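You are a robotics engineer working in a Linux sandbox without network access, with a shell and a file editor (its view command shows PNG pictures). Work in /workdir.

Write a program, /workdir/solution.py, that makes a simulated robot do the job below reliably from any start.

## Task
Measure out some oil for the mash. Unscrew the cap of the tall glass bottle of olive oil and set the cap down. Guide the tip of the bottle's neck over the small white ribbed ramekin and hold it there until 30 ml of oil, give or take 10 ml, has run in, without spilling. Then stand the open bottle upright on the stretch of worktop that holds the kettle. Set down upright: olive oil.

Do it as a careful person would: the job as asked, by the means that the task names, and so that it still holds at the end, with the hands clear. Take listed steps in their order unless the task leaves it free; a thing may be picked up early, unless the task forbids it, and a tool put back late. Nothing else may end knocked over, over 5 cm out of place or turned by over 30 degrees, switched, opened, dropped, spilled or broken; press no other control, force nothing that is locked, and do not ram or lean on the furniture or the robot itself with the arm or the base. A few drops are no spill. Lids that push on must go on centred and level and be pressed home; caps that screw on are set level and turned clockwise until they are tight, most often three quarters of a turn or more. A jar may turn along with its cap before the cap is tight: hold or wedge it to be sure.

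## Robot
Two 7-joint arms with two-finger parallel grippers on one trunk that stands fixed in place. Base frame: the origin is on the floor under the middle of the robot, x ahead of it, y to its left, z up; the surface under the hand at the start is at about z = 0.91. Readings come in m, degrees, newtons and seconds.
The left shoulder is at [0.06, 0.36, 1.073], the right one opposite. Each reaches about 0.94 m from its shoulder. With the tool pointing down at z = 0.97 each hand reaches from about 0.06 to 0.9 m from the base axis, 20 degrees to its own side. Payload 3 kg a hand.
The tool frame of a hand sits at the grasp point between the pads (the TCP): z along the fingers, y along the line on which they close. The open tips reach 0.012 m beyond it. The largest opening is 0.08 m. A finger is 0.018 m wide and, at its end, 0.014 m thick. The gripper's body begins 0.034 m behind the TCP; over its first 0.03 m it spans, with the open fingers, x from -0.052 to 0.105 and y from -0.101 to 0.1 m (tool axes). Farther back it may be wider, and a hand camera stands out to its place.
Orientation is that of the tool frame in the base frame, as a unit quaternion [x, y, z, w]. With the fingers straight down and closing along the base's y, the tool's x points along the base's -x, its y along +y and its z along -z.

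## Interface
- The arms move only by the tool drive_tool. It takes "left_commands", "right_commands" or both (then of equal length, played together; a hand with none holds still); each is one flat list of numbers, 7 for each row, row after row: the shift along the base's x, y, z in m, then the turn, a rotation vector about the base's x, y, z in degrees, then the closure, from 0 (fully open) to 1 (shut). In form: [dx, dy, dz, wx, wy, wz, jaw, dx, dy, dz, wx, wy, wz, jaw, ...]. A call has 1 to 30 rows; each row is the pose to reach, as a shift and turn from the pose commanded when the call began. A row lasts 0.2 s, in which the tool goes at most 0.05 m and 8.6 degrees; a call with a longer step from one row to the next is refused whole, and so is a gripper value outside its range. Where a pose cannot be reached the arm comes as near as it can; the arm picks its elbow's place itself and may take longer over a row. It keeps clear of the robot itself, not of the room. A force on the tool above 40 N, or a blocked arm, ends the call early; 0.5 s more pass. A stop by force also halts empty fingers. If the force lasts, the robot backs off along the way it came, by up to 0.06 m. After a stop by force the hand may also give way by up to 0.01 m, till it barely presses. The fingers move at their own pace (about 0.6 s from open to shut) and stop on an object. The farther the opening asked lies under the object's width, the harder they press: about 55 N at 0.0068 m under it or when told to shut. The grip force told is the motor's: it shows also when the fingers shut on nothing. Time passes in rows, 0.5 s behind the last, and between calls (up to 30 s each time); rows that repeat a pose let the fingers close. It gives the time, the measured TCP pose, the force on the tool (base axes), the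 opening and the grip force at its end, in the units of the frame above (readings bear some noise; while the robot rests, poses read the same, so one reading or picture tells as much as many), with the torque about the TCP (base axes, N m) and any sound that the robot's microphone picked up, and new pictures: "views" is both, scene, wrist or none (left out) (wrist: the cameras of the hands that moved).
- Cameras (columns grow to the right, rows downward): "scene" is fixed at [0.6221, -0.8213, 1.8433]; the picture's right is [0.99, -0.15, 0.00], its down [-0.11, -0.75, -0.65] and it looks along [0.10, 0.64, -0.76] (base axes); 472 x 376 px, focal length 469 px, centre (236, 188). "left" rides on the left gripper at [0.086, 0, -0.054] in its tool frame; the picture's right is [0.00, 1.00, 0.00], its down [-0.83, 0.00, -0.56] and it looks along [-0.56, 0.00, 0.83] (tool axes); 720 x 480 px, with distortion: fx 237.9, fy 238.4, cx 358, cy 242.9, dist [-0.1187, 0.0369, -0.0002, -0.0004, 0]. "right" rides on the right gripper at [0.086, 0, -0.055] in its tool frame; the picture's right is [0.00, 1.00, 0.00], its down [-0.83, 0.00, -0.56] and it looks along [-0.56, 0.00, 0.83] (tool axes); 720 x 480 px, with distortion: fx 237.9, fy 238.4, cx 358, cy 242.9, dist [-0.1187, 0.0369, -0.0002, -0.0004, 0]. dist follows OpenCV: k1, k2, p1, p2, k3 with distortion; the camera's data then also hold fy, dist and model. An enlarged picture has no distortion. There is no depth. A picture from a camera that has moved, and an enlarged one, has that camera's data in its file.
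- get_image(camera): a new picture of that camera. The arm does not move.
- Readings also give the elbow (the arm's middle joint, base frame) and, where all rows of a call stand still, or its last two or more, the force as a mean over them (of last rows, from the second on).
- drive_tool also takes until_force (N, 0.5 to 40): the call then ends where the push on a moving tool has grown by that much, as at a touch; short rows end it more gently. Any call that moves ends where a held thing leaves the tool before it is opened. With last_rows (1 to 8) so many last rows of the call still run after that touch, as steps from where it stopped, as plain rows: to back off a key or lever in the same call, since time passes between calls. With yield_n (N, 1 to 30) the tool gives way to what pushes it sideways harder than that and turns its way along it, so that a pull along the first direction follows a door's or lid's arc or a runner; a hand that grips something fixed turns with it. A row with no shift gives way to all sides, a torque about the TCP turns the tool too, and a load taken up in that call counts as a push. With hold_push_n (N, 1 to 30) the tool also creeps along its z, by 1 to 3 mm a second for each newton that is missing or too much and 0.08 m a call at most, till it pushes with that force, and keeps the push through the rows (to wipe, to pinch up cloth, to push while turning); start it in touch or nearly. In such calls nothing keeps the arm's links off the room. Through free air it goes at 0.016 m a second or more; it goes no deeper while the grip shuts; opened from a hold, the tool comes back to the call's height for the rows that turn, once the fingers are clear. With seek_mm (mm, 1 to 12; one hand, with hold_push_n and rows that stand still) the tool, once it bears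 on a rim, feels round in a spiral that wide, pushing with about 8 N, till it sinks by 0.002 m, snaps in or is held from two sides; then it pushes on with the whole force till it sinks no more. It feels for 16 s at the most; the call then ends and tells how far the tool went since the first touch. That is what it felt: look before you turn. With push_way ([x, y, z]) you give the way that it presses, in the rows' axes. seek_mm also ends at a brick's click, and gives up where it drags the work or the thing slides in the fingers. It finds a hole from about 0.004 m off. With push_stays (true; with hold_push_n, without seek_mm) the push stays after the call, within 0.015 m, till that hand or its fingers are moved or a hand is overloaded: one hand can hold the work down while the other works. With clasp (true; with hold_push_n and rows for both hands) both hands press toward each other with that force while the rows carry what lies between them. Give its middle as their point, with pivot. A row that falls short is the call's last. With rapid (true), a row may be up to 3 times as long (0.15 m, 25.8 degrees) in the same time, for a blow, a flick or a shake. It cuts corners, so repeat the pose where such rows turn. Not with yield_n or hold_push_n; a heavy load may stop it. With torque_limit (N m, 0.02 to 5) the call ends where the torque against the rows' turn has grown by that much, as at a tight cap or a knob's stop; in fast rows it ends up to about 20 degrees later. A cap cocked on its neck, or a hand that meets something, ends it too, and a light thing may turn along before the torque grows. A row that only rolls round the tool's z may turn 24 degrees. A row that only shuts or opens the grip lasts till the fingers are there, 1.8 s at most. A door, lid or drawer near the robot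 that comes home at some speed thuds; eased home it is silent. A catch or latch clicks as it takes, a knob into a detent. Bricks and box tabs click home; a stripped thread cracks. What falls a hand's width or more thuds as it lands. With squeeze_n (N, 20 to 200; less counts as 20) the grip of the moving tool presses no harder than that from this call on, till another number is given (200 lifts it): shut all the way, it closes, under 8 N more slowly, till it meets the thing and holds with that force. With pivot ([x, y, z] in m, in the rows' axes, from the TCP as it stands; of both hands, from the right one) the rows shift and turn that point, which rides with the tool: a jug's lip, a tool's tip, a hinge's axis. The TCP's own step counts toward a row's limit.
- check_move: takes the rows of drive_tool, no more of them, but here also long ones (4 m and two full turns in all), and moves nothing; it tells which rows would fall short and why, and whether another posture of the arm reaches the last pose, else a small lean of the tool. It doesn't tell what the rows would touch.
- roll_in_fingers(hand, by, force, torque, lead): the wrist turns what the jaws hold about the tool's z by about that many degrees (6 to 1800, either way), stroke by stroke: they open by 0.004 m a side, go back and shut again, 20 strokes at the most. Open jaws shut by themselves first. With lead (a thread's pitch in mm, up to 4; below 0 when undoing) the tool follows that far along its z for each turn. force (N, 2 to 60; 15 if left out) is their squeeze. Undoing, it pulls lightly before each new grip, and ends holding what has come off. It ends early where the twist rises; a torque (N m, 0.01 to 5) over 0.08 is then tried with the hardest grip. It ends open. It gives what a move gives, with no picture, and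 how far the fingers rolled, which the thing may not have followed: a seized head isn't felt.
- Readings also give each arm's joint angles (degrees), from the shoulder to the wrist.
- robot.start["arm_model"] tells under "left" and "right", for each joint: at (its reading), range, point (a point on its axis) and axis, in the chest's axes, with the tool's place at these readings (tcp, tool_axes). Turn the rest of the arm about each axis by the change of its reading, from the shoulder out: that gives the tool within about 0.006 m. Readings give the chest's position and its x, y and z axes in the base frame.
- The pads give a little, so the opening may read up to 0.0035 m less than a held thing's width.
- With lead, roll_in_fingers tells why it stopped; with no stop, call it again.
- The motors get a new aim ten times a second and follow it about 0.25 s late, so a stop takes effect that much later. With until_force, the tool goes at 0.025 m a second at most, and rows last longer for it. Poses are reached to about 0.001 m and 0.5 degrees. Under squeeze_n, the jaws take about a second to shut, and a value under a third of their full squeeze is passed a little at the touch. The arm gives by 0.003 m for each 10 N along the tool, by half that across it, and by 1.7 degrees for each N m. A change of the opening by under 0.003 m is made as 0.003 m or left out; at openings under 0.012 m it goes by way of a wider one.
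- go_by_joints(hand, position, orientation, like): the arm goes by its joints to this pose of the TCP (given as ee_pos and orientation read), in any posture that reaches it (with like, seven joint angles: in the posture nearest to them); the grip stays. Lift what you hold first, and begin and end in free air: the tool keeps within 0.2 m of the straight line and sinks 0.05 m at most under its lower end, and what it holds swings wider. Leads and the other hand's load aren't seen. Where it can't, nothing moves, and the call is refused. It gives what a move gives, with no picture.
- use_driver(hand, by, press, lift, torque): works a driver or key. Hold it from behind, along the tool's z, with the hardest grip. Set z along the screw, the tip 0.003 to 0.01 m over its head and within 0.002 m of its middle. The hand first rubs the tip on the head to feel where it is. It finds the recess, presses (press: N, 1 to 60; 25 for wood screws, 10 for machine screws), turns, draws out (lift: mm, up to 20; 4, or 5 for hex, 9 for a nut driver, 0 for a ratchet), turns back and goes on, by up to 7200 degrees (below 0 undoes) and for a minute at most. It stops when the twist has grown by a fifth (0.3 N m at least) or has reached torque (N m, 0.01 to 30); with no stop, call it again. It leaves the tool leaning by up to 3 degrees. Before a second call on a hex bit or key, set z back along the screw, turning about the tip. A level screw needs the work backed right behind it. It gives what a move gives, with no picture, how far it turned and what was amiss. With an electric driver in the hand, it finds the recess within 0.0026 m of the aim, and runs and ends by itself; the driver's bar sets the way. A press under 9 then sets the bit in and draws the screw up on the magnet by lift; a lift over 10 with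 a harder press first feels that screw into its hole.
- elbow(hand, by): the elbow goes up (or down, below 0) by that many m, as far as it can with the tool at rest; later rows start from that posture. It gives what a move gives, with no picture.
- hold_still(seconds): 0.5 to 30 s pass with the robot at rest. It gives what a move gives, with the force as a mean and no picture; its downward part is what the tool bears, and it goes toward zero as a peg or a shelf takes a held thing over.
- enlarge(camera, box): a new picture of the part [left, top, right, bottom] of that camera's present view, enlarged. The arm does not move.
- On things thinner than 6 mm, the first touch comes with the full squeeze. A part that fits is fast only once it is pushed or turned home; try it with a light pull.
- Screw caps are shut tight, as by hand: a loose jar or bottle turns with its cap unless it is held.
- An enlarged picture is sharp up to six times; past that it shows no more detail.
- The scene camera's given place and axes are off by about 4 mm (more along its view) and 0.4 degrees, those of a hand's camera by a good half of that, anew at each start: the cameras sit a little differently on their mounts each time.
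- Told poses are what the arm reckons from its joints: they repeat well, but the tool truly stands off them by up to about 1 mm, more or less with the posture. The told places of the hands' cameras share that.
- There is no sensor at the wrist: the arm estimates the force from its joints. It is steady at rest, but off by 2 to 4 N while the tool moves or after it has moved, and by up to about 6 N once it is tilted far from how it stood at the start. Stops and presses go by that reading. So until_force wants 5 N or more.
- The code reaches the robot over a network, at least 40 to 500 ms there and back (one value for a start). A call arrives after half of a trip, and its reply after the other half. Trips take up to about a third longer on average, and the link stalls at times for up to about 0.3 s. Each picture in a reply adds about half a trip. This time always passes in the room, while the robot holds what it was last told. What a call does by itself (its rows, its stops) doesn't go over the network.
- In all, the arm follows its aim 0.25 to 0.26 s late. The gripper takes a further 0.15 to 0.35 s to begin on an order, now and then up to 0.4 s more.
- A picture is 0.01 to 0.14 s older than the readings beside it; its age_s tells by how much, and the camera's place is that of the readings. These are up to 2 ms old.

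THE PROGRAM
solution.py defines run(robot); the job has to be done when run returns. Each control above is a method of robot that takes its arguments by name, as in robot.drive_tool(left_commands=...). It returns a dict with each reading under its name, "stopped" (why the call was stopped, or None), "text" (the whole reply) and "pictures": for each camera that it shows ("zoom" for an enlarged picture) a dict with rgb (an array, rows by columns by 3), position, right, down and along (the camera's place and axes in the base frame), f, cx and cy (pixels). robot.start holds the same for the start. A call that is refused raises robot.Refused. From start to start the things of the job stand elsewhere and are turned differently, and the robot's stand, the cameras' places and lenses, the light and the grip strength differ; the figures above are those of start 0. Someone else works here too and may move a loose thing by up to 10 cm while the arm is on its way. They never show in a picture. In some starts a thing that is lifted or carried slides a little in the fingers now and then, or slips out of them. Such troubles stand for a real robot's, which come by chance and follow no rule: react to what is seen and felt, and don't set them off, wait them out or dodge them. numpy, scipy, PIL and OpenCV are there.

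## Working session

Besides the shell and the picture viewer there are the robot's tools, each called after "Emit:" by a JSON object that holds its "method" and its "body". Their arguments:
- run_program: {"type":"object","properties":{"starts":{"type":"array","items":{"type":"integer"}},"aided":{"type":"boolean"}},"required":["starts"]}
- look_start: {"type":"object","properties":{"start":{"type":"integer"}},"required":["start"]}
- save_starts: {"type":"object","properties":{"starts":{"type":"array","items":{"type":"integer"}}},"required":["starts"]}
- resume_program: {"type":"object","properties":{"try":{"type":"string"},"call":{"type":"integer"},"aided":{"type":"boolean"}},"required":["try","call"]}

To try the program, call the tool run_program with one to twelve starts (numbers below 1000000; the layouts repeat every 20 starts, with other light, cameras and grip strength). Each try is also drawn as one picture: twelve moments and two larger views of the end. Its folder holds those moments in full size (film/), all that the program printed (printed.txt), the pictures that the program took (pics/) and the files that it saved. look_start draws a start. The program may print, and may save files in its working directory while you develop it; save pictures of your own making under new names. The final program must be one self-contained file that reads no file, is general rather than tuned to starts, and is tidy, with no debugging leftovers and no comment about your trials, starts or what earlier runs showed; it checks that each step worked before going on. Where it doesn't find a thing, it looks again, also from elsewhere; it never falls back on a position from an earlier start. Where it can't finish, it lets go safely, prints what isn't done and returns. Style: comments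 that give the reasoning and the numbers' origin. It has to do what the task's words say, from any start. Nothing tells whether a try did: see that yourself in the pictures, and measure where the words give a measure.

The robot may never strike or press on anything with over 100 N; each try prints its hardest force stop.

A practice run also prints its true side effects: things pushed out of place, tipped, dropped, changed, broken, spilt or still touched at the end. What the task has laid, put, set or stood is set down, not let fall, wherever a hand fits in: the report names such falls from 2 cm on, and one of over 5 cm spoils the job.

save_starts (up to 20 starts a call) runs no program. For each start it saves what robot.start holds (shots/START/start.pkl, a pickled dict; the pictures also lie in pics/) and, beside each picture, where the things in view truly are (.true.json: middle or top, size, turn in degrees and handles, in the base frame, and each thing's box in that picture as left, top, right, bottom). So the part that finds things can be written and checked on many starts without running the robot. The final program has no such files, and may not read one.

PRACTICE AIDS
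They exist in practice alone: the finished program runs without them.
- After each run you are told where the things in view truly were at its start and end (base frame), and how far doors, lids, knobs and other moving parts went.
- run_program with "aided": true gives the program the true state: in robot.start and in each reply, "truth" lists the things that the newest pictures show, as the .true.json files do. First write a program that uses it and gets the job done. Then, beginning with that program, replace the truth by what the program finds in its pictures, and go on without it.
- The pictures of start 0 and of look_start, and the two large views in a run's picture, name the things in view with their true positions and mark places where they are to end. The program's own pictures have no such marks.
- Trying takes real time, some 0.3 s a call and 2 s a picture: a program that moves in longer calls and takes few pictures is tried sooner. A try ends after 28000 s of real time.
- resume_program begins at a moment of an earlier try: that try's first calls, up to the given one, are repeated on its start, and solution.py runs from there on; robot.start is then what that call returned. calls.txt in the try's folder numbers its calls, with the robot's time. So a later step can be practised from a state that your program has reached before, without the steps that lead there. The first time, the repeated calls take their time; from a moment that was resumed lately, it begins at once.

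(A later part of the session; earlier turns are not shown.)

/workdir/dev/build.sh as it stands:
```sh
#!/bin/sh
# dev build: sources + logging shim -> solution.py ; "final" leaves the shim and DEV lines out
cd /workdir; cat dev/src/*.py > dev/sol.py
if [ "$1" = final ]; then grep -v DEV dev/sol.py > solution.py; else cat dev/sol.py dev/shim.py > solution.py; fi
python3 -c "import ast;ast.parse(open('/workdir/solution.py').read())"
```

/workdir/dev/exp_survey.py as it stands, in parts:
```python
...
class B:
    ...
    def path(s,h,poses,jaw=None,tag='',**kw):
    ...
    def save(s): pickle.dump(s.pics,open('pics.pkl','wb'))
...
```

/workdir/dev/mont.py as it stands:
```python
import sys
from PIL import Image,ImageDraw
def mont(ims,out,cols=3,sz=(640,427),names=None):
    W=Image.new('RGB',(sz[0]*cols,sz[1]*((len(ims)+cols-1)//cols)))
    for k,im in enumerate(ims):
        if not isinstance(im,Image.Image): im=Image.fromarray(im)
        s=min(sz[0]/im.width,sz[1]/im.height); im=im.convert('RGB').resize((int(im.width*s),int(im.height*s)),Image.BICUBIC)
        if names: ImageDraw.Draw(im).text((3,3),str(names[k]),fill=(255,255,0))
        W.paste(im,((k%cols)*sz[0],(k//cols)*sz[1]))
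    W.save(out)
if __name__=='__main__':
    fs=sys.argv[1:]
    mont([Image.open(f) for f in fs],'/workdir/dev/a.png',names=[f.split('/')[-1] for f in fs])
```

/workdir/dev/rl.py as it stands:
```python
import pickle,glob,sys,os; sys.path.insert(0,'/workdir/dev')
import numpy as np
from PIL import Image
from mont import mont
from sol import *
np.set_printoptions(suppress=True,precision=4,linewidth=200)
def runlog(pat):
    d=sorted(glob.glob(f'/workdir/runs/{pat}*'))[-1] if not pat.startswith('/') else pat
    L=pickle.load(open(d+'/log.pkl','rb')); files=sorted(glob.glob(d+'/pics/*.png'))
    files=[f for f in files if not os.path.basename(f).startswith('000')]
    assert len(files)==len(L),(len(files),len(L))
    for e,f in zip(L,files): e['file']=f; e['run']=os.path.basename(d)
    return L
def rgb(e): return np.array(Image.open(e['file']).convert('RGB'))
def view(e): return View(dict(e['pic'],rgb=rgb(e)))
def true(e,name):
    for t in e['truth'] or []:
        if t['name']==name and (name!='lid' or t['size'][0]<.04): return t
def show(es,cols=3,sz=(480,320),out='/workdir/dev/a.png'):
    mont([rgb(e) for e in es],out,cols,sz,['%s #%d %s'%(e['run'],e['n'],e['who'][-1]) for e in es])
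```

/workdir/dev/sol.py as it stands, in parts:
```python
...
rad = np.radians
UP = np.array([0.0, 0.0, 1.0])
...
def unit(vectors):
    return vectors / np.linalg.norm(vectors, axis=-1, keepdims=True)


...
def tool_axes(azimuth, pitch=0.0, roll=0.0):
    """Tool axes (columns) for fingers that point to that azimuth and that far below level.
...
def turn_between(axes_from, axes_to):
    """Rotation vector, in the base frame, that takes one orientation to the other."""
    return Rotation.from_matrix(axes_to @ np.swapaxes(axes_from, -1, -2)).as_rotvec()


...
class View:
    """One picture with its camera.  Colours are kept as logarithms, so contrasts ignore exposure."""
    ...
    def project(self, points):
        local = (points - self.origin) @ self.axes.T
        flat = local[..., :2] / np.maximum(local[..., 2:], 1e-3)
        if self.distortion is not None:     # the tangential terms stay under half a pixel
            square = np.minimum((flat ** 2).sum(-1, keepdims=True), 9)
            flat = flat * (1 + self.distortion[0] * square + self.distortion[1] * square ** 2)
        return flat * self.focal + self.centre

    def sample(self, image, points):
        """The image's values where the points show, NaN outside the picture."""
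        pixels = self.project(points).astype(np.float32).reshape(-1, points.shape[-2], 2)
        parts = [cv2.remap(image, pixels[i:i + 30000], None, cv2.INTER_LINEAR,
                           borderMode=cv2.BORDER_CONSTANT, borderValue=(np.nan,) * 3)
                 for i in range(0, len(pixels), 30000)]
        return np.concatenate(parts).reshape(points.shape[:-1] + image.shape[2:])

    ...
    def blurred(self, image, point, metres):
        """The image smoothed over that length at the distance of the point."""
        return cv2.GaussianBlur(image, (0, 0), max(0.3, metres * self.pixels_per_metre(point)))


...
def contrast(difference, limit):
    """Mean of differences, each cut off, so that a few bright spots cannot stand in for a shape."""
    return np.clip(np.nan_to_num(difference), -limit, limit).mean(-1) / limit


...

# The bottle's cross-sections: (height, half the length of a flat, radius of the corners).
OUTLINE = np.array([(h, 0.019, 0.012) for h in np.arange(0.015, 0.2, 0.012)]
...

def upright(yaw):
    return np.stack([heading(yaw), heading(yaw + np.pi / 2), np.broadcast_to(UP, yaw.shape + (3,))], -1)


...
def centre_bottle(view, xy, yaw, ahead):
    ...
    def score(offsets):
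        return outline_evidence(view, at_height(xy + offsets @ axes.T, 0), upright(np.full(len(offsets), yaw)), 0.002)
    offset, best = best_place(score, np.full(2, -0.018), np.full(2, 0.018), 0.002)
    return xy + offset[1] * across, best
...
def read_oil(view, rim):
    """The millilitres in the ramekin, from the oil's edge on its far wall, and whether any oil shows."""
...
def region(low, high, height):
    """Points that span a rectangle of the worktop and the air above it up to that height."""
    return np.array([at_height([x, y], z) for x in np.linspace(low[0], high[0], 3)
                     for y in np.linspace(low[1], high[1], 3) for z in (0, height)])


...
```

View /workdir/dev/a.png

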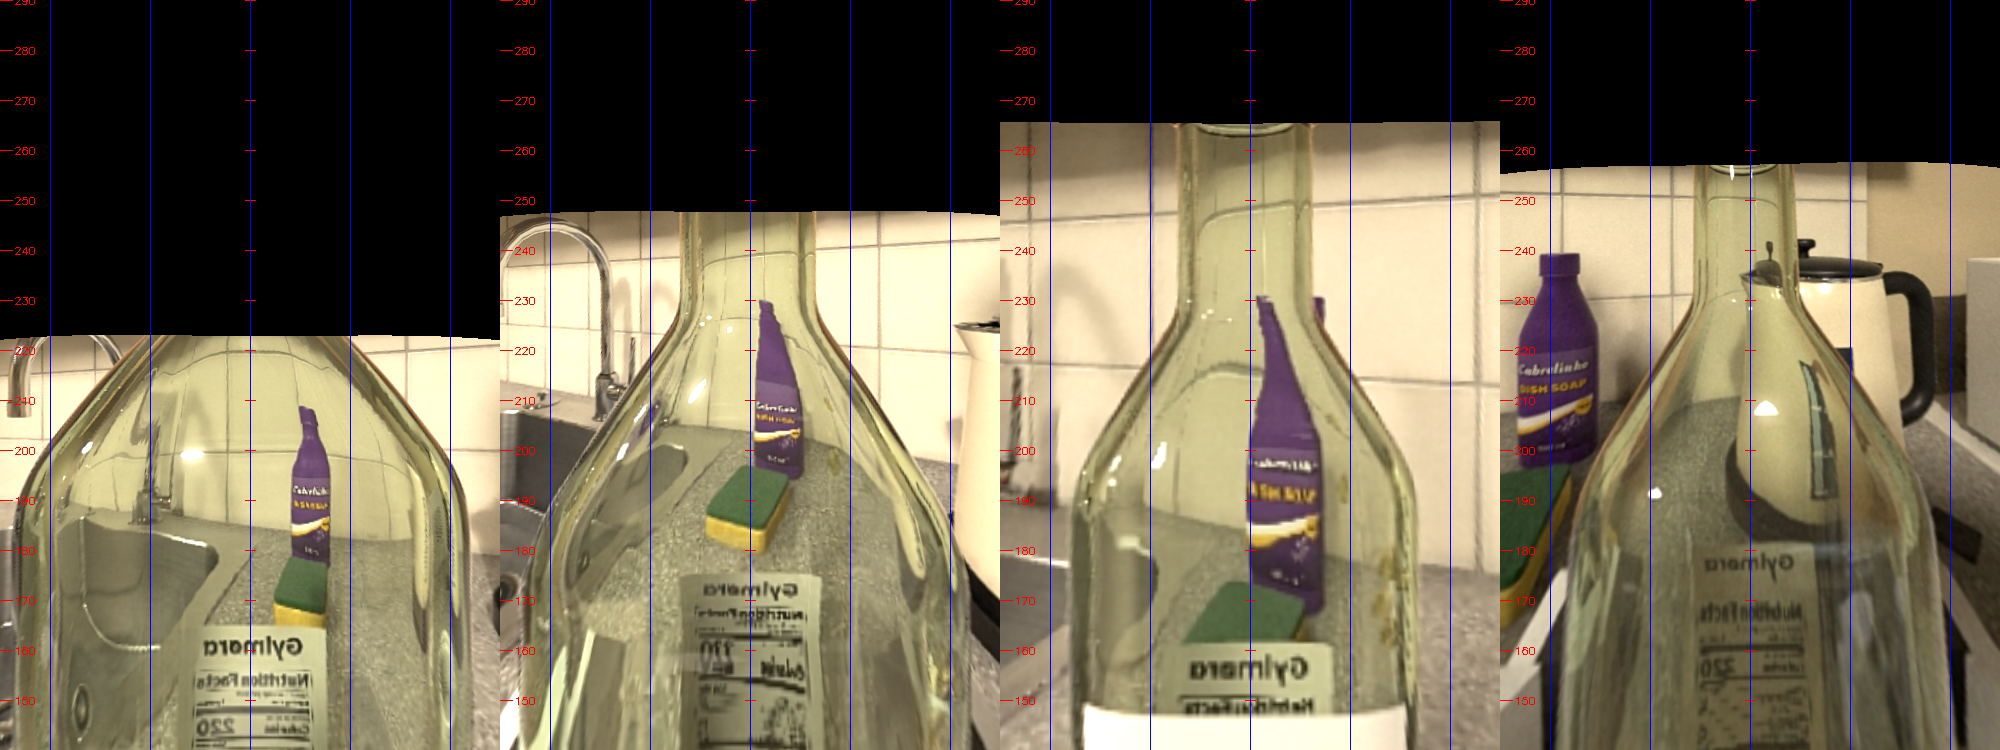

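```bash
cd /workdir; python3 - <<'E'
s=open('dev/src/40_vision.py').read()
a=s.index("# The bottle's cross-sections"); b=s.index("def upright(yaw)")
s=s[:a]+'''# The bottle's cross-section is a square with round corners: (height, half a flat, corner radius).
PROFILE = np.array([(0.0, 0.016, 0.015), (0.19, 0.016, 0.015), (0.2, 0.013, 0.016), (0.227, 0.0, 0.0142),
                    (0.232, 0.0, 0.0132), (0.3, 0.0, 0.0132)])


def outline_evidence(view, feet, axes, reach, heights):
    """How well the glass's outline shows at these heights, up to 1, for bottles with these feet and
    axes.  The glass darkens what is behind it, red and blue most."""
    flat, radius = (np.interp(heights, PROFILE[:, 0], column) for column in PROFILE.T[1:])
    slope = np.gradient(1.3 * flat + radius, heights)       # of the surface near a corner
    eye = np.einsum("nij,ni->nj", axes, view.origin - feet)[:, None]    # in the bottle's own axes
    # A sloping surface is grazed where a post as wide as its cone at the height of the eye would be.
    grazed = (radius + slope * (eye[..., 2] - heights))[..., None]
    channel = view.blurred(view.light + 2 * (view.light - view.log[..., 1]),
                           feet.mean(0) + heights.mean() * axes[0, :, 2], reach / 4)
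    sides = []
    for sign in (-1, 1):
        outward = sign * unit(-eye[..., 1::-1]) * [1, -1]
        for _ in range(3):
            corner = np.sign(outward) * flat[:, None]
            outward = sign * unit(corner + outward * grazed - eye[..., :2])[..., ::-1] * [1, -1]
        inside, outside = (view.sample(channel, feet[:, None] + np.dstack(
            [corner + outward * (radius[:, None] + d), np.tile(heights, (len(feet), 1))])
            @ np.swapaxes(axes, 1, 2)) for d in (-reach, reach))
        sides.append(contrast(outside - inside, 0.25))
    return (np.mean(sides, 0) + np.min(sides, 0)) / 2


'''+s[b:]
s=s.replace("upright(np.full(len(offsets), yaw)), 0.002)","upright(np.full(len(offsets), yaw)),\n                                0.002, np.arange(0.02, 0.262, 0.008))")
open('dev/src/40_vision.py','w').write(s)
E
sh dev/build.sh
cat > /tmp/a.py <<'E'
import sys,time; sys.path.insert(0,'dev')
from rl import *
import sol
es=[]
for r in ('012_start0','012_start1','012_start5'):
    es+=[e for e in runlog(r) if e['kind']!='zoom' and 0.05<e['state'][e['camera']+'_finger_gap']<0.07]
def fit(v,pose,start=None):
    position,axes=pose
    def score(c,reach):
        height,short,pitch,side=c.T
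        up=np.stack([np.cos(pitch),0*pitch,-np.sin(pitch)],-1)@axes.T
        across=np.broadcast_to(axes[:,1],up.shape); front=np.cross(across,up)
        # turned about the point at the camera's height
        return outline_evidence(v,position-height[:,None]*up-short[:,None]*front+side[:,None]*across,np.stack([front,across,up],-1),reach,np.arange(.16,.256,.004))
    if start is None:
        c=np.stack(np.meshgrid(np.arange(.11,.175,.003),np.arange(-.008,.03,.003),rad(np.arange(-12,13,2.)),[-.002,0,.002]),-1).reshape(-1,4)
        s=score(c,.002); best=c[s.argmax()]
    else: best=start
    rng=np.random.default_rng(0); spread=np.array([.003,.003,rad(2),.002]); 
    for k in range(6):
        c=best+rng.normal(size=(400,4))*spread; s=score(c,.0012 if k<2 else .0007); top=c[np.argsort(-s)[:25]]; best=top.mean(0); spread=top.std(0)*1.3
    return best,s.max()
for e in es:
    h=e['camera']; s=e['state']; t=true(e,'olive oil bottle')
    p=np.array(s[h+'_ee_pos']); R=Rotation.from_quat(s[h+'_orientation']).as_matrix()
    t0=time.time(); b,sc=fit(view(e),(p,R)); c=(np.array(t['centre'])-p)@R
    a=np.array([np.cos(b[2]),0,-np.sin(b[2])]); n=np.array([np.sin(b[2]),0,np.cos(b[2])])
    print(e['run'],e['n'],b[[0,1,3]],'%.1f'%np.degrees(b[2]),t['tilt'],'%.2f'%sc,'err',(.144-b[0])*a+b[1]*n-c,'%.1fs'%(time.time()-t0))
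E
python3 /tmp/a.py
```

```text
012_start0 60 [ 0.131   0.0024 -0.0022] 14.0 0 0.43 err [-0.0115 -0.0002 -0.0101] 0.3s
012_start0 93 [0.1611 0.0137 0.0008] 10.4 0 0.42 err [-0.0389  0.0002  0.0078] 0.2s
012_start0 96 [0.1587 0.0275 0.0015] 9.3 2 0.65 err [ 0.0027 -0.0005  0.0242] 0.2s
012_start0 99 [0.1618 0.0306 0.0009] 10.8 8 0.59 err [0.0008 0.0003 0.0299] 0.2s
012_start0 162 [ 0.1594  0.0227 -0.0002] -0.3 9 0.55 err [ 0.0026 -0.0005  0.0207] 0.3s
012_start1 22 [ 0.1199  0.0179 -0.0011] 8.1 0 0.41 err [0.0031 0.0002 0.0058] 0.3s
012_start1 47 [ 0.1455  0.0051 -0.    ] -3.4 0 0.79 err [-0.0003  0.     -0.0032] 0.3s
012_start1 50 [ 0.1452  0.0048 -0.0002] -3.4 1 0.74 err [-0.0006 -0.0001 -0.0036] 0.2s
012_start1 53 [ 0.1455  0.0047 -0.0002] -3.6 0 0.71 err [ 0.0001  0.0003 -0.0037] 0.2s
012_start1 259 [ 0.1454  0.0051 -0.0001] -3.2 0 0.67 err [-0.     -0.0002 -0.0029] 0.2s
012_start1 261 [ 0.145   0.0035 -0.0004] -6.0 0 0.65 err [ 0.0002  0.0004 -0.0049] 0.2s
012_start1 263 [ 0.1451  0.0044 -0.0003] -3.9 0 0.68 err [-0.0002  0.0009 -0.0039] 0.2s
012_start5 26 [ 0.1621 -0.004  -0.0015] 11.6 0 0.71 err [-0.0423 -0.0014 -0.0133] 0.2s
012_start5 60 [ 0.1661 -0.0047 -0.0016] 12.2 1 0.54 err [-0.0468 -0.0006 -0.0132] 0.2s
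012_start5 63 [ 0.1637 -0.0041 -0.0014] 11.5 2 0.55 err [-0.0382  0.0001 -0.0179] 0.3s
012_start5 66 [0.1196 0.0081 0.0017] -9.1 1 0.47 err [ 0.0058  0.0001 -0.0058] 0.3s
012_start5 191 [0.125  0.0188 0.0021] -1.2 2 0.54 err [ 0.0035 -0.0001 -0.0006] 0.3s
012_start5 193 [0.1234 0.0133 0.0022] -6.3 2 0.66 err [ 0.0038 -0.0014 -0.0039] 0.3s
012_start5 195 [0.1227 0.0067 0.0007] -9.3 2 0.56 err [ 0.0044 -0.0008 -0.0092] 0.2s
```

```bash
cd /workdir; cat > /tmp/b.py <<'E'
import sys,time; sys.path.insert(0,'dev')
from rl import *
es=[]
for r,ns in (('012_start1',(22,47)),('012_start0',(60,)),('012_start5',(26,))):
    es+=[e for e in runlog(r) if e['n'] in ns]
rows=[]
for e in es:
    v=view(e); c=np.s_[0:400,160:560]
    g=v.green[c]; 
    gy,gx=np.gradient(cv2.GaussianBlur(v.log,(0,0),1),axis=(0,1))
    rows.append(np.vstack([np.clip(v.rgb[c]*1.5,0,255),np.dstack([np.clip((g-np.median(g))*1500+100,0,255)]*3),np.clip(128+gx[c]*1200,0,255)]))
Image.fromarray(np.hstack(rows).astype(np.uint8)).save('dev/a.png')
E
python3 /tmp/b.py
```

```text
(no output)
```

View /workdir/dev/a.png

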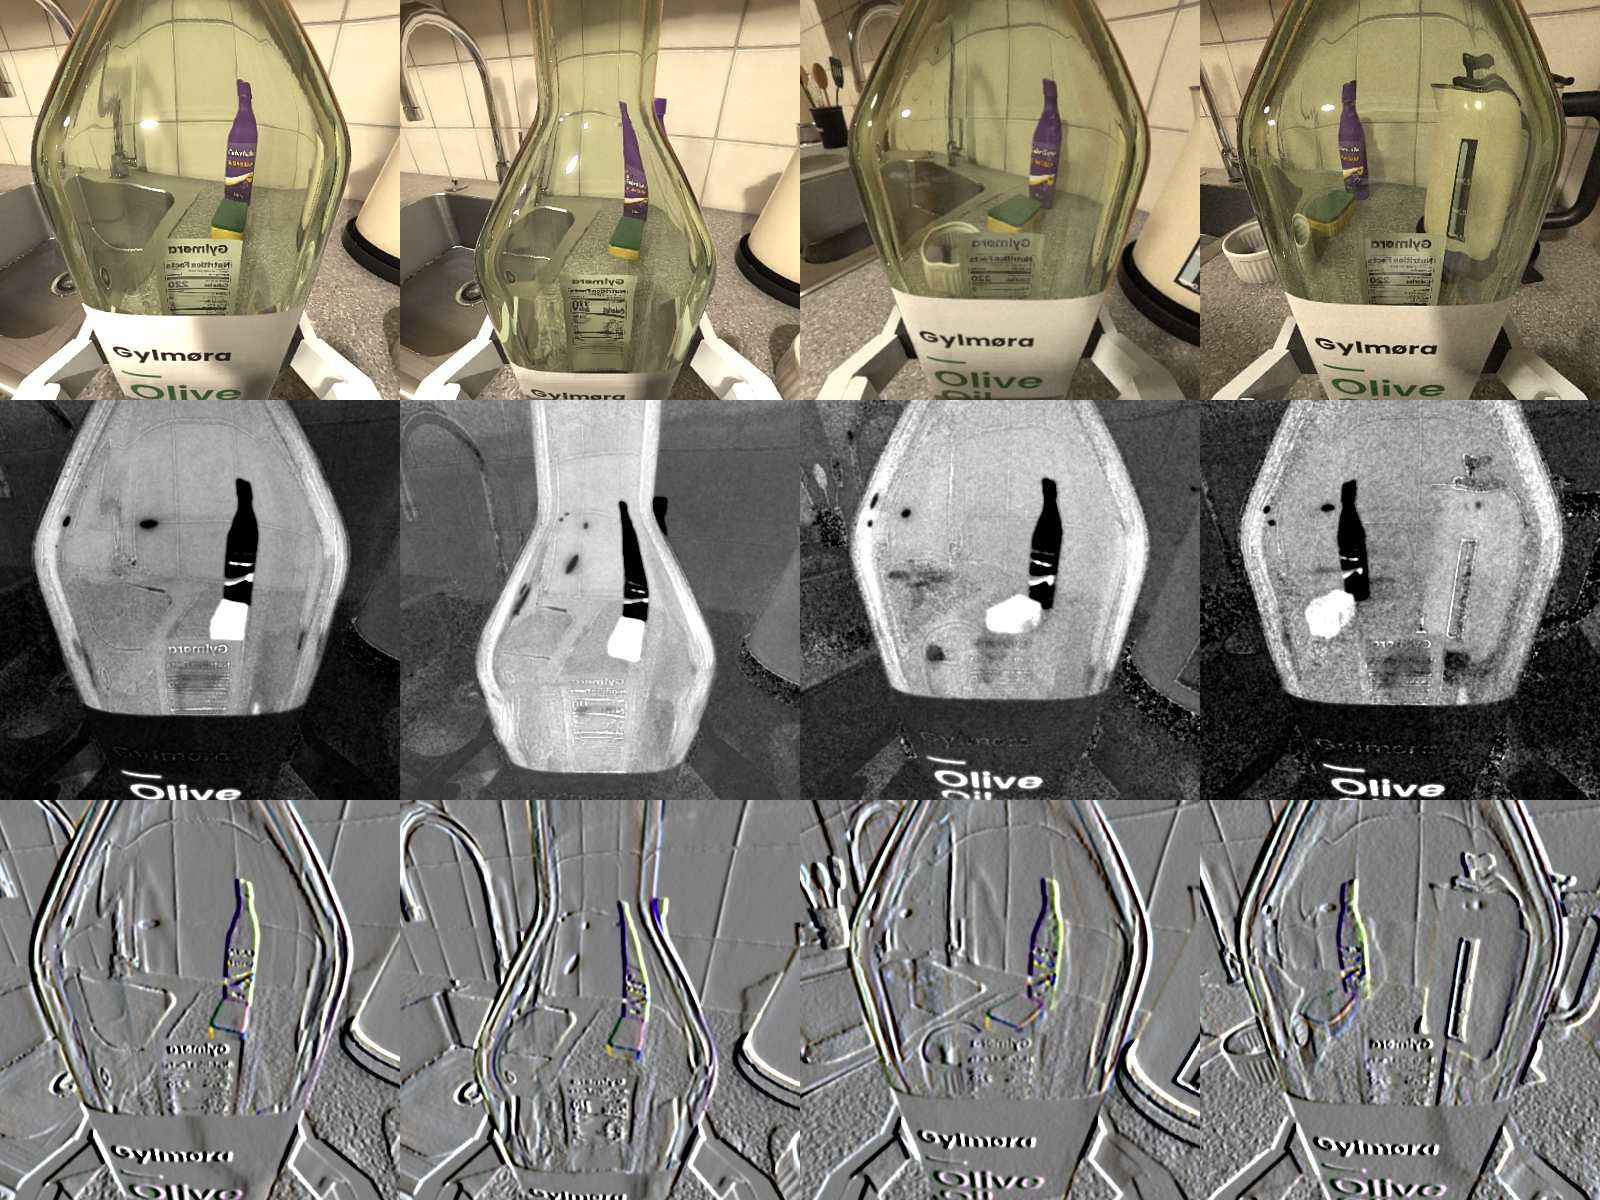

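```bash
cd /workdir; python3 - <<'E'
s=open('dev/src/40_vision.py').read()
s=s.replace('''    channel = view.blurred(view.light + 2 * (view.light - view.log[..., 1]),
                           feet.mean(0) + heights.mean() * axes[0, :, 2], reach / 4)
''','''    channel = view.blurred(view.green, feet.mean(0) + heights.mean() * axes[0, :, 2], reach / 2)
''').replace("sides.append(contrast(outside - inside, 0.25))","sides.append(contrast(inside - outside, 0.07))").replace("The glass darkens what is behind it, red and blue most.","The glass makes whatever is behind it greener by 0.07 or more.")
open('dev/src/40_vision.py','w').write(s)
E
sh dev/build.sh; python3 /tmp/a.py
cat > /tmp/c.py <<'E'
exec(open('/tmp/a.py').read().split('for e in es:\n    h=')[0])
from scipy.optimize import minimize
D=[]
for e in es:
    h=e['camera']; s=e['state']; t=true(e,'olive oil bottle')
    if t['tilt']>0: continue
    p=np.array(s[h+'_ee_pos']); R=Rotation.from_quat(s[h+'_orientation']).as_matrix(); c=(np.array(t['centre'])-p)@R
    D.append((e,view(e),p,R,c))
# silhouette half-width (green half-level) per height at the true pose: residual of the model, mean of both sides
for e,v,p,R,c in D:
    foot=p+R@c-UP*.144; axes=upright(np.array(np.arctan2(-R[1,2],-R[0,2])))
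    heights=np.arange(.164,.256,.004); flat,radius=(np.interp(heights,PROFILE[:,0],col) for col in PROFILE.T[1:]); slope=np.gradient(1.3*flat+radius,heights)
    eye=((v.origin-foot)@axes)[None]; grazed=(radius+slope*(eye[...,2]-heights))[...,None]; res=[]
    g=cv2.GaussianBlur(v.green,(0,0),1.5); ds=np.arange(-.005,.005,.0001)
    for sign in (-1,1):
        outward=sign*unit(-eye[...,1::-1])*[1,-1]
        for _ in range(3):
            corner=np.sign(outward)*flat[:,None]; outward=sign*unit(corner+outward*grazed-eye[...,:2])[...,::-1]*[1,-1]
        pr=np.array([v.sample(g,(foot+np.column_stack([corner+outward*(radius[:,None]+d),heights])@axes.T)[None])[0] for d in ds])
        df=pr[:-10]-pr[10:]; r=ds[5+np.nan_to_num(df).argmax(0)]; r[np.isnan(df).any(0)]=np.nan; res.append(r)
    print(e['run'][4:],'%3d'%e['n'],' '.join('%4.1f'%x for x in np.mean(res,0)*1000))
print('          ',' '.join('%4d'%x for x in heights*1000))
E
python3 /tmp/c.py
```

```text
012_start0 60 [0.1162 0.0108 0.0011] -3.5 0 0.61 err [ 0.0024 -0.0002  0.0031] 0.3s
012_start0 93 [0.1163 0.0109 0.001 ] -3.3 0 0.60 err [0.0025 0.0002 0.0037] 0.2s
012_start0 96 [0.1581 0.0124 0.0019] 0.3 2 0.65 err [-0.0012 -0.0005  0.0072] 0.2s
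012_start0 99 [0.1565 0.0131 0.0004] -5.9 8 0.73 err [-0.0013  0.0003  0.0082] 0.2s
012_start0 162 [0.1618 0.0137 0.0007] -6.1 9 0.68 err [-0.0011 -0.0005  0.0098] 0.2s
012_start1 22 [ 0.1188  0.0081 -0.0009] -1.2 0 0.60 err [0.0017 0.0002 0.    ] 0.2s
012_start1 47 [ 0.1458  0.0088 -0.0001] -1.0 0 0.84 err [-0.0005  0.      0.0006] 0.2s
012_start1 50 [ 0.1457  0.009  -0.0003] -0.1 1 0.83 err [-0.0009 -0.0001  0.0007] 0.3s
012_start1 53 [ 0.1457  0.0083 -0.0001] -1.3 0 0.79 err [-0.      0.0003 -0.0001] 0.3s
012_start1 259 [ 0.1461  0.0088 -0.0002] -0.8 0 0.76 err [-0.0005 -0.0002  0.0009] 0.3s
012_start1 261 [ 0.1461  0.0086 -0.0003] -1.0 0 0.76 err [-0.0006  0.0004  0.0003] 0.3s
012_start1 263 [ 0.1458  0.0083 -0.0004] -0.9 0 0.76 err [-0.0008  0.0009  0.0001] 0.3s
012_start5 26 [0.1151 0.0087 0.001 ] -1.4 0 0.56 err [ 0.005  -0.0014 -0.0036] 0.3s
012_start5 60 [0.1177 0.0171 0.0004] 7.3 1 0.47 err [ 0.0041 -0.0006  0.0003] 0.3s
012_start5 63 [0.1224 0.017  0.    ] 0.3 2 0.50 err [ 0.0036  0.0001 -0.0009] 0.2s
012_start5 66 [0.121  0.0144 0.0001] -2.4 1 0.59 err [ 0.0054  0.0001 -0.0024] 0.3s
012_start5 191 [0.125  0.0191 0.001 ] -0.2 2 0.58 err [ 0.0038 -0.0001 -0.0007] 0.3s
012_start5 193 [0.1246 0.0193 0.0008] 0.0 2 0.57 err [ 0.0042 -0.0014 -0.    ] 0.3s
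012_start5 195 [0.1228 0.0153 0.0011] -4.4 2 0.63 err [ 0.0045 -0.0008 -0.0024] 0.3s
start0  60 -3.6 -3.3 -2.5 -2.7 -2.5 -2.7 -2.7 -2.0 -1.2 -1.4 -2.0 -0.6 -0.7 -1.0  nan  nan  nan  nan  nan  nan  nan  nan  nan
start0  93 -0.2 -2.7 -2.9 -2.8 -2.9 -3.0 -3.0 -2.5 -1.5 -1.5 -0.8 -0.6 -0.7 -1.2  nan  nan  nan  nan  nan  nan  nan  nan  nan
start1  22 -0.4 -0.3 -0.4 -1.0 -0.4 -0.6 -0.8 -0.1  0.7  0.7  1.0  1.0  1.1  1.0  0.4  nan  nan  nan  nan  nan  nan  nan  nan
start1  47 -0.7 -0.7 -0.2  0.0 -0.6 -0.9 -1.1 -0.6  0.2 -0.0  0.1 -0.1 -0.3 -0.5 -1.0 -0.9 -0.2  0.1  0.0 -0.0 -0.3  nan  nan
start1  53 -0.4 -0.2 -0.7  0.0 -0.3 -0.4 -0.7 -0.3  0.6  0.3  0.4  0.3  0.1 -0.3 -0.6 -0.7 -0.2  0.2  0.1  0.0 -0.1  nan  nan
start1 259 -0.6 -1.0 -1.3 -1.8 -2.3 -1.2 -1.1 -0.7  0.2 -0.2  0.1 -0.5 -0.4 -0.6 -1.0 -1.1 -0.5 -0.0  0.0 -0.1 -0.2  nan  nan
start1 261 -0.6 -0.4 -1.0  0.3 -1.9 -0.5 -0.9 -0.4  0.5 -0.2 -0.0 -0.3 -0.4 -1.0 -1.1 -1.1 -0.3  0.2  0.1 -0.0 -0.2  nan  nan
start1 263 -0.5 -0.5 -0.9 -0.3 -1.9 -1.2 -0.8 -0.4  0.4 -0.1  0.1 -0.0 -0.3 -0.9 -1.1 -1.1 -0.4  0.1  0.1  0.0 -0.1  nan  nan
start5  26  2.0  1.5  2.0  1.9  1.7  1.4  1.4  2.1  3.3  3.6  2.3  4.4  4.4  4.4  4.4  nan  nan  nan  nan  nan  nan  nan  nan
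            164  168  172  176  180  184  188  192  196  200  204  208  212  216  220  224  228  232  236  240  244  248  252
```

```bash
cd /workdir; for s in 1 5; do grep -E "^DEV (t|oil|gauge)" runs/012_start$s/printed.txt | awk '{printf "%s | ", ($2=="t")? $3" "$6" "$8 : $0} NR%6==0{print ""}' | cut -c1-220 | tail -22; echo; echo; done
```

```text
DEV gauge [ 0.6922 -0.2449  0.9545] 0.81 [-0.0008 -0.0058] | 104.1 81.99 0.0 | 105.5 83.27 0.0 | 107.0 84.10 0.0 | 108.4 85.05 0.0 | 109.8 86.22 0.0 | 
111.2 87.01 0.0 | 112.6 88.18 0.0 | 114.0 89.10 0.0 | 115.4 89.84 0.0 | 116.8 91.14 0.0 | 118.2 92.00 0.0 | 
119.6 93.03 0.0 | 121.0 93.93 0.0 | 122.4 94.83 0.0 | 123.7 94.83 13.3 | DEV oil 15.5 | 130.3 92.99 15.5 | 
131.6 92.99 16.3 | 132.9 92.99 17.7 | 134.2 92.99 16.8 | 135.6 93.39 17.2 | 136.9 93.39 15.9 | 138.2 93.39 16.3 | 
139.5 93.39 16.6 | 141.7 93.66 17.2 | 143.0 93.66 19.4 | 144.3 93.66 23.9 | 145.6 93.66 24.7 | 146.9 93.66 25.6 | 
148.2 93.66 25.6 | 149.6 93.98 26.3 | 150.9 93.98 28.7 | DEV oil 19.9 | 156.8 92.20 25.6 | 158.1 92.20 24.1 | 
159.4 92.20 25.4 | 160.7 92.20 22.8 | 162.1 92.47 25.2 | 163.4 92.47 25.0 | 164.7 92.47 24.5 | 166.0 92.47 24.3 | 
167.4 92.92 24.5 | 168.7 92.92 24.3 | 170.0 92.92 22.1 | 171.3 92.92 26.1 | DEV oil 21.9 | 177.2 90.59 25.2 | 
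178.5 90.52 23.9 | 179.8 90.52 24.7 | 181.1 90.52 24.7 | 182.5 91.26 25.2 | 183.8 91.26 23.4 | 185.1 91.26 21.9 | 
186.4 91.26 24.7 | 187.8 91.26 24.1 | 189.2 91.26 25.4 | 190.5 91.26 24.7 | 191.8 91.26 24.3 | 193.1 91.26 26.1 | 
194.4 91.26 25.2 | 195.8 91.91 25.6 | 197.1 91.91 23.9 | 198.4 91.91 24.7 | 199.8 91.91 25.2 | 201.2 92.50 25.6 | 
202.5 92.50 23.9 | 203.8 92.50 25.2 | 205.1 92.50 24.7 | 206.5 92.50 24.5 | 207.8 92.50 24.7 | 209.1 92.50 23.6 | 
210.4 92.50 21.2 | 211.8 93.08 24.7 | 213.2 93.08 25.0 | 214.4 93.08 24.7 | 215.8 93.08 25.2 | 217.2 93.62 23.0 | 
218.5 93.62 23.6 | 219.8 93.62 24.5 | 221.1 93.62 22.1 | 222.5 93.89 23.6 | 223.8 93.89 24.1 | 225.1 93.89 24.3 | 
226.4 93.89 23.9 | 227.8 94.47 24.7 | 229.2 94.47 23.4 | 230.5 94.47 23.2 | 231.8 94.47 23.9 | 233.2 94.47 23.4 | 
234.5 94.47 23.4 | 235.8 94.47 23.9 | 237.2 94.47 22.3 | 238.6 95.17 29.6 | DEV oil 26.5 | 


DEV gauge [0.7608 0.0956 0.9567] 0.94 [0.0029 0.0029] | 139.1 -81.82 0.0 | 140.7 -83.19 0.0 | 142.4 -84.17 0.0 | 144.1 -85.15 0.0 | 145.7 -86.13 0.0 | 
147.4 -87.10 0.0 | 149.1 -88.08 0.0 | 150.8 -89.05 0.0 | 152.4 -90.00 0.0 | 154.1 -90.99 0.0 | 155.7 -92.02 0.0 | 
157.4 -93.11 0.0 | 159.0 -94.15 0.0 | 160.7 -95.13 0.0 | 162.2 -95.13 14.1 | DEV oil 16.3 | 168.7 -92.94 16.3 | 
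170.2 -92.77 16.3 | 171.8 -92.77 16.3 | 173.5 -93.43 16.3 | 175.2 -93.43 16.1 | 176.8 -93.43 16.3 | 178.4 -93.43 16.3 | 
180.0 -93.43 16.3 | 181.6 -93.43 16.3 | 183.2 -93.81 16.1 | 184.8 -93.81 16.1 | 186.4 -93.81 16.1 | 188.0 -94.38 16.6 | 
189.6 -94.38 15.9 | 191.1 -94.38 15.9 | 192.8 -94.83 16.1 | 194.4 -94.83 24.7 | DEV oil 23.4 | 201.1 -92.87 23.0 | 
202.7 -92.87 22.8 | 204.2 -92.87 23.0 | 206.0 -93.33 23.0 | 207.6 -93.33 23.0 | 209.1 -93.33 23.0 | 210.8 -93.79 22.5 | 
212.3 -93.79 23.0 | 213.9 -93.79 23.0 | 215.6 -93.79 23.0 | 217.1 -93.79 23.0 | 218.7 -93.79 23.2 | 220.5 -94.28 23.0 | 
222.1 -94.28 22.8 | 223.6 -94.28 23.0 | 225.3 -94.94 23.0 | 226.9 -94.94 23.0 | 228.5 -94.94 23.0 | 230.2 -95.35 23.4 | 
231.7 -95.35 31.6 | DEV oil 31.4 | 
```

```bash
cd /workdir; grep -n -E "^#(5[0-9]|6[0-9]|9[0-9]|10[0-2]) " runs/012_start5/printed.txt | cut -c1-170 | sed -n '7,34p'; sed -n '88,96p' runs/012_start5/calls.txt | cut -c1-200; grep -E "DEV (mouth|gauge)" runs/012_start5/printed.txt
```

```text
92:#56 120.5 pour/travel/hop go_by r [0.623, 0.048, 1.4366] F[-2.0, 0.3, 2.2] gap 0.0799 q[-10, 26, 76, 62, -57, 77, 79] dq 2.1
93:#57 122.2 pour/travel/hop go_by r [0.5771, 0.0607, 1.2838] F[-1.4, 0.5, -0.6] gap 0.0799 q[14, 37, 59, 47, -46, 110, 102] dq 2.9
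94:#58  pour/__init__ enlar right
96:#59 123.9 pour/carry drive l [0.6301, -0.1375, 1.0638] F[1.5, -1.0, -1.8] gap 0.0612 q[47, 36, 9, 91, -104, 80, -53]
98:#60  pour/carry get_i left
99:#61  pour/carry enlar right
101:#62 126.5 pour/carry drive l [0.6752, -0.0962, 1.0659] F[1.1, 0.0, -1.1] gap 0.0608 q[40, 29, 6, 100, -121, 61, -43]
103:#63  pour/carry get_i left
105:#64  pour/carry enlar right
106:#65 129.1 pour/carry drive l [0.7217, -0.0513, 1.065] F[0.9, -1.0, -2.8] gap 0.0608 q[33, 27, 2, 101, -146, 44, -27]
108:#66  pour/carry get_i left
110:#67  pour/carry enlar right
111:#68 134.6 pour drive l [0.719, -0.0643, 1.0396] F[1.9, -0.2, -2.8] gap 0.0608 q[24, 31, 14, 101, -147, 49, 39]
113:#69 135.8 pour drive l [0.7177, -0.0688, 1.0363] F[1.3, 0.4, -3.3] gap 0.0608 q[24, 32, 15, 100, -148, 50, 44]
157:#90  pour/meter enlar right
160:#91 154.1 pour/meter drive l [0.7076, -0.0534, 1.0328] F[2.2, -0.9, -3.6] gap 0.0608 q[21, 30, 18, 105, -149, 52, 61]
162:#92  pour/meter enlar right
164:#93 155.7 pour/meter drive l [0.7077, -0.0534, 1.0319] F[1.5, -0.2, -3.3] gap 0.0608 q[20, 30, 18, 105, -149, 52, 62]
166:#94  pour/meter enlar right
168:#95 157.4 pour/meter drive l [0.7077, -0.0534, 1.0319] F[1.5, 0.2, -3.0] gap 0.0608 q[20, 30, 18, 105, -149, 52, 63]
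170:#96  pour/meter enlar right
172:#97 159.0 pour/meter drive l [0.7078, -0.0534, 1.0321] F[1.3, 0.6, -3.5] gap 0.0608 q[20, 30, 18, 105, -149, 52, 64]
174:#98  pour/meter enlar right
176:#99 160.7 pour/meter drive l [0.707, -0.0529, 1.0323] F[2.1, -0.3, -3.6] gap 0.0608 q[20, 30, 19, 105, -149, 52, 65]
178:#100  pour/meter enlar right
180:#101 162.2 pour/meter hold_ 
181:#102  pour/meter enlar right
88 151.0 s enlarge
89 152.4 s drive_tool
90 152.6 s enlarge
91 154.1 s drive_tool
92 154.3 s enlarge
93 155.7 s drive_tool
94 155.9 s enlarge
95 157.4 s drive_tool
96 157.6 s enlarge
DEV gauge [0.7608 0.0956 0.9567] 0.94 [0.0029 0.0029]
DEV mouth [0.1585 0.     0.019 ] 0.58
DEV mouth [0.149  0.     0.0215] 0.56
```

```bash
cd /workdir; python3 - <<'E'
import sys; sys.path.insert(0,'dev')
from rl import *
L=runlog('012_start5'); e=[e for e in L if e['n']==98][0]; print(e['pic'], rgb(e).shape)
E
sed -n '98p' runs/012_start5/calls.txt; grep -n "box" runs/012_start5/pics/*.json | head -2
cat > /tmp/exp.py <<'E'

import time, pickle
def run(robot):
    out=[]
    r=robot.get_image(camera='right'); v=View(r['pictures']['right']); rim=np.array([0.7608,0.0956,0.9567])
    px=v.project(np.concatenate([region(rim[:2]-.055,rim[:2]+.055,.046),rim[None]+[0,0,.08]]))
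    box=np.concatenate([px.min(0),px.max(0)]).astype(int).tolist()
    def look():
        p=robot.enlarge(camera='right',box=box)['pictures']['zoom']; out.append({k:x for k,x in p.items() if k!='rgb'}); return read_oil(View(p),rim)
    def roll(d):
        r=robot.hold_still(seconds=.5); R=Rotation.from_quat(r['left_orientation']).as_matrix()
        r=robot.drive_tool(left_commands=[0,0,0,*(R[:,2]*-d*S).tolist(),1.0]); R=Rotation.from_quat(r['left_orientation']).as_matrix()
        print('\nroll',d,r['time'],np.degrees(np.arctan2(-R[2,1],R[2,0])))
    S=-1.0
    r=robot.hold_still(seconds=.5); R=Rotation.from_quat(r['left_orientation']).as_matrix()
    R2=Rotation.from_rotvec(R[:,2]*rad(1)).as_matrix()@R
    S=-1.0 if R2[2,0]<R[2,0] else 1.0
    for d,n in ((0,14),(0.5,20),(0.5,20),(0.5,20),(0.5,20),(1.0,16)):
        if d: roll(d)
        for i in range(n):
            t=robot.hold_still(seconds=.5)['time']; o,w=look(); print('%.1f:%.1f%s'%(t,o,'w' if w else ''),end=' ')
            if o>76: break
        if o>76: break
    r=robot.hold_still(seconds=.5); R=Rotation.from_quat(r['left_orientation']).as_matrix()
    robot.drive_tool(left_commands=[x for k in (1,2) for x in (0,0,0,*(R[:,2]*7*k*S).tolist(),1.0)])
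    for i in range(4): t=robot.hold_still(seconds=.5)['time']; o,w=look(); print('%.1f:%.1f'%(t,o),end=' ')
    robot.drive_tool(left_commands=[x for k in range(1,21) for x in (0,0,min(k,8)*.007,*(R[:,2]*4.1*k*S).tolist(),1.0)])
    robot.hold_still(seconds=4); look()
    for c in ('scene','right','left'): out.append({k:x for k,x in robot.get_image(camera=c)['pictures'][c].items() if k!='rgb'})
    pickle.dump(out,open('cams.pkl','wb'))
E
cat dev/sol.py /tmp/exp.py > solution.py
```

```text
{'position': array([0.5154, 0.1329, 1.3179]), 'right': array([0.7712, 0.6359, 0.0304]), 'down': array([ 0.4219, -0.5462,  0.7237]), 'along': array([ 0.4767, -0.5452, -0.6895]), 'f': 820.8, 'cx': 21.9, 'cy': 519.8, 'age_s': 0.034} (482, 720, 3)
98 159.2 s enlarge
```

Emit:
{"method": "resume_program", "body": {"try": "012_start5", "call": 97, "aided": true}}

```text
start 5: the program ran to its end; ended at 342 s after 222 calls; force stops 0; side effects: oil is still touched; picture: runs/013_start5/film.png
truly, at the start (base frame, m): olive oil bottle middle [0.642, -0.133, 1.054], turned -73.0 degrees; ramekin middle [0.765, 0.094, 0.933], turned -39.0 degrees; right kitchen unit worktop top [0.788, -0.099, 0.91], turned -90.0 degrees; lid middle [0.642, -0.133, 1.191], turned -73.0 degrees
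truly, at the end (base frame, m): olive oil bottle middle [0.727, -0.058, 1.104], turned -102.0 degrees; ramekin middle [0.765, 0.094, 0.933], turned -39.0 degrees; right kitchen unit worktop top [0.788, -0.099, 0.91], turned -90.0 degrees; kettle lid middle [0.899, -0.175, 1.125], turned to -0.0 degrees (shut 0.0, open 82.0); kettle switch middle [0.801, -0.227, 0.948], turned to 0.0 degrees (shut 0.0, open 14.0); kettle middle [0.898, -0.203, 1.024], turned -90.0 degrees; kettle base middle [0.898, -0.172, 0.921], turned -90.0 degrees; sponge middle [0.89, 0.09, 0.926]; tumbler middle [0.663, -0.3, 0.956], turned 180.0 degrees; kitchen unit cupboard drawer middle [0.726, -0.096, 0.779], slid to 0.0 (shut 0.0, open 0.475); lid middle [0.998, 0.09, 1.124], turned -90.0 degrees; lid middle [0.8, -0.323, 0.92], turned 175.0 degrees; dish soap middle [0.998, 0.09, 1.021], turned -90.0 degrees
truly, parts that move: kettle lid turns from 0 (shut) to 82 (open) degrees: -0 at the start, -0 to -0 on the way, -0 at the end; kitchen unit cupboard drawer slides from 0 (shut) to 475 (open) mm: 0 at the start, 0 to 0 on the way, 0 at the end; kettle switch turns from 0 (shut) to 14 (open) degrees: 0 at the start, 0 to 0 on the way, 0 at the end; microwave door turns from 0 (shut) to 100 (open) degrees: 0 at the start, 0 to 0 on the way, 0 at the end
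161.8:0.0w 163.4:7.3w 164.9:12.6w 166.4:16.8w 168.0:20.3w 169.5:21.9w 171.1:22.5w 172.7:23.0w 174.2:23.9w 175.8:25.6w 177.3:23.0 178.9:23.0 180.4:23.4 182.0:23.4 
roll 0.5 184.4 -94.58191321360202
185.7:27.4w 187.2:28.3w 188.8:30.7w 190.3:31.8w 191.8:32.7w 193.4:33.6w 195.0:34.9w 196.6:35.8w 198.1:34.5 199.7:34.0 201.2:34.0 202.8:34.5 204.4:34.0 205.9:34.5 207.5:34.5 209.1:34.5 210.6:34.5 212.1:34.5 213.7:34.2 215.2:34.5 
roll 0.5 217.7 -95.25291746882763
218.9:42.2w 220.6:44.4w 222.2:46.8w 223.7:49.0w 225.3:50.4w 226.8:51.9w 228.4:53.0w 229.9:53.7w 231.5:48.2w 233.1:48.2w 234.7:48.2w 236.2:47.7w 237.7:47.9w 239.3:47.9w 240.8:47.9w 242.4:47.9w 244.0:48.2w 245.5:47.7w 247.1:47.7w 248.6:48.2w 
roll 0.5 251.1 -95.86421663105048
252.3:55.4w 253.9:57.9w 255.4:60.1w 257.0:62.3w 258.7:63.2w 260.3:64.9w 261.8:65.8w 263.4:67.2w 265.0:68.0w 266.5:68.9w 268.1:63.2w 269.6:63.2w 271.2:63.2w 272.8:63.2w 274.3:63.0w 275.9:62.7w 277.4:63.2w 279.0:63.0w 280.5:63.2w 282.1:63.2w 
roll 0.5 284.6 -95.81001387104087
285.8:62.7w 287.3:63.2w 288.9:63.2w 290.4:63.4w 292.2:63.0w 293.8:63.0w 295.3:62.7w 296.9:62.7w 298.5:63.2w 300.0:63.2w 301.6:62.7w 303.1:63.0w 304.7:63.2w 306.3:63.0w 307.9:63.0w 309.4:63.2w 311.0:63.2w 312.5:63.2w 314.1:63.0w 315.7:63.2w 
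roll 1.0 318.1 -96.90027022981938
319.4:71.1w 320.9:74.7w 322.4:77.3w 326.5:79.5 328.1:74.2 329.7:74.7 331.2:74.2
```

```bash
cd /workdir
cat > /tmp/exp.py <<'E'

import time, pickle
def run(robot):
    out=[]
    r=robot.hold_still(seconds=3); p=np.array(r['left_ee_pos']); R=Rotation.from_quat(r['left_orientation']).as_matrix()
    goal=tool_axes(np.arctan2(R[1,2],R[0,2]))
    robot.drive_tool(left_commands=[x for k in range(1,11) for x in (*((np.array([0.7217,-0.0513,1.085])-p)*k/10).tolist(),*(np.degrees(turn_between(R,goal))*k/10).tolist(),1.0)])
    r=robot.hold_still(seconds=8); p=np.array(r['left_ee_pos']); print(p,r['left_orientation'])
    q=robot.get_image(camera='scene'); v=View(q['pictures']['scene']); print([t for t in q['truth'] if 'bottle' in t['name']])
    px=v.project(region(p[:2]-.04,p[:2]+.05,.13)+UP*.04)
    z=robot.enlarge(camera='scene',box=np.concatenate([px.min(0),px.max(0)]).astype(int).tolist())['pictures']['zoom']
    pickle.dump((z,r['left_ee_pos'],r['left_orientation'],q['truth']),open('z.pkl','wb'))
E
cat dev/sol.py /tmp/exp.py > solution.py
```

```text
(no output)
```

Emit:
{"method": "resume_program", "body": {"try": "013_start5", "call": 319, "aided": true}}

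```text
start 5: the program ran to its end; ended at 358 s after 5 calls; force stops 0; side effects: oil is still touched; picture: runs/014_start5/film.png
truly, at the start (base frame, m): olive oil bottle middle [0.642, -0.133, 1.054], turned -73.0 degrees; ramekin middle [0.765, 0.094, 0.933], turned -39.0 degrees; right kitchen unit worktop top [0.788, -0.099, 0.91], turned -90.0 degrees; lid middle [0.642, -0.133, 1.191], turned -73.0 degrees
truly, at the end (base frame, m): olive oil bottle middle [0.741, -0.055, 1.1], turned -102.0 degrees; ramekin middle [0.765, 0.094, 0.933], turned -39.0 degrees; right kitchen unit worktop top [0.788, -0.099, 0.91], turned -90.0 degrees; kettle lid middle [0.899, -0.175, 1.125], turned to -0.0 degrees (shut 0.0, open 82.0); kettle switch middle [0.801, -0.227, 0.948], turned to 0.0 degrees (shut 0.0, open 14.0); kettle middle [0.898, -0.203, 1.024], turned -90.0 degrees; kettle base middle [0.898, -0.172, 0.921], turned -90.0 degrees; sponge middle [0.89, 0.09, 0.926]; tumbler middle [0.663, -0.3, 0.956], turned 180.0 degrees; kitchen unit cupboard drawer middle [0.726, -0.096, 0.779], slid to 0.0 (shut 0.0, open 0.475); lid middle [0.998, 0.09, 1.124], turned -90.0 degrees; dish soap middle [0.998, 0.09, 1.021], turned -90.0 degrees; lid middle [0.8, -0.323, 0.92], turned 175.0 degrees
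truly, parts that move: kettle switch turns from 0 (shut) to 14 (open) degrees: 0 at the start, 0 to 0 on the way, 0 at the end; kettle lid turns from 0 (shut) to 82 (open) degrees: -0 at the start, -0 to -0 on the way, -0 at the end; kitchen unit cupboard drawer slides from 0 (shut) to 475 (open) mm: 0 at the start, 0 to 0 on the way, 0 at the end
[ 0.7216 -0.0508  1.0848] [0.703, -0.072, 0.704, 0.073]
[{'name': 'olive oil bottle', 'centre': [0.741, -0.055, 1.1], 'size': [0.062, 0.062, 0.288], 'yaw': -102.0, 'tilt': 2, 'foot_top_z': [0.955, 1.245]}]
```

Emit:
{"method": "resume_program", "body": {"try": "012_start5", "call": 67, "aided": true}}

```text
start 5: the program ran to its end; ended at 146 s after 5 calls; force stops 0; side effects: oil is still touched; picture: runs/015_start5/film.png
truly, at the start (base frame, m): olive oil bottle middle [0.642, -0.133, 1.054], turned -73.0 degrees; ramekin middle [0.765, 0.094, 0.933], turned -39.0 degrees; right kitchen unit worktop top [0.788, -0.099, 0.91], turned -90.0 degrees; lid middle [0.642, -0.133, 1.191], turned -73.0 degrees
truly, at the end (base frame, m): olive oil bottle middle [0.741, -0.056, 1.1], turned -102.0 degrees; ramekin middle [0.765, 0.094, 0.933], turned -39.0 degrees; right kitchen unit worktop top [0.788, -0.099, 0.91], turned -90.0 degrees; kettle lid middle [0.899, -0.175, 1.125], turned to -0.0 degrees (shut 0.0, open 82.0); kettle switch middle [0.801, -0.227, 0.948], turned to 0.0 degrees (shut 0.0, open 14.0); kettle middle [0.898, -0.203, 1.024], turned -90.0 degrees; kettle base middle [0.898, -0.172, 0.921], turned -90.0 degrees; sponge middle [0.89, 0.09, 0.926]; tumbler middle [0.663, -0.3, 0.956], turned 180.0 degrees; kitchen unit cupboard drawer middle [0.726, -0.096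, 0.779], slid to 0.0 (shut 0.0, open 0.475); lid middle [0.998, 0.09, 1.124], turned -90.0 degrees; dish soap middle [0.998, 0.09, 1.021], turned -90.0 degrees; lid middle [0.8, -0.323, 0.92], turned 175.0 degrees
truly, parts that move: kettle lid turns from 0 (shut) to 82 (open) degrees: -0 at the start, -0 to -0 on the way, -0 at the end; kitchen unit cupboard drawer slides from 0 (shut) to 475 (open) mm: 0 at the start, 0 to 0 on the way, 0 at the end; kettle switch turns from 0 (shut) to 14 (open) degrees: 0 at the start, 0 to 0 on the way, 0 at the end; microwave door turns from 0 (shut) to 100 (open) degrees: 0 at the start, 0 to 0 on the way, 0 at the end
[ 0.7216 -0.0513  1.0849] [0.704, -0.074, 0.703, 0.076]
[{'name': 'olive oil bottle', 'centre': [0.741, -0.056, 1.1], 'size': [0.062, 0.062, 0.288], 'yaw': -102.0, 'tilt': 3, 'foot_top_z': [0.954, 1.245]}]
```

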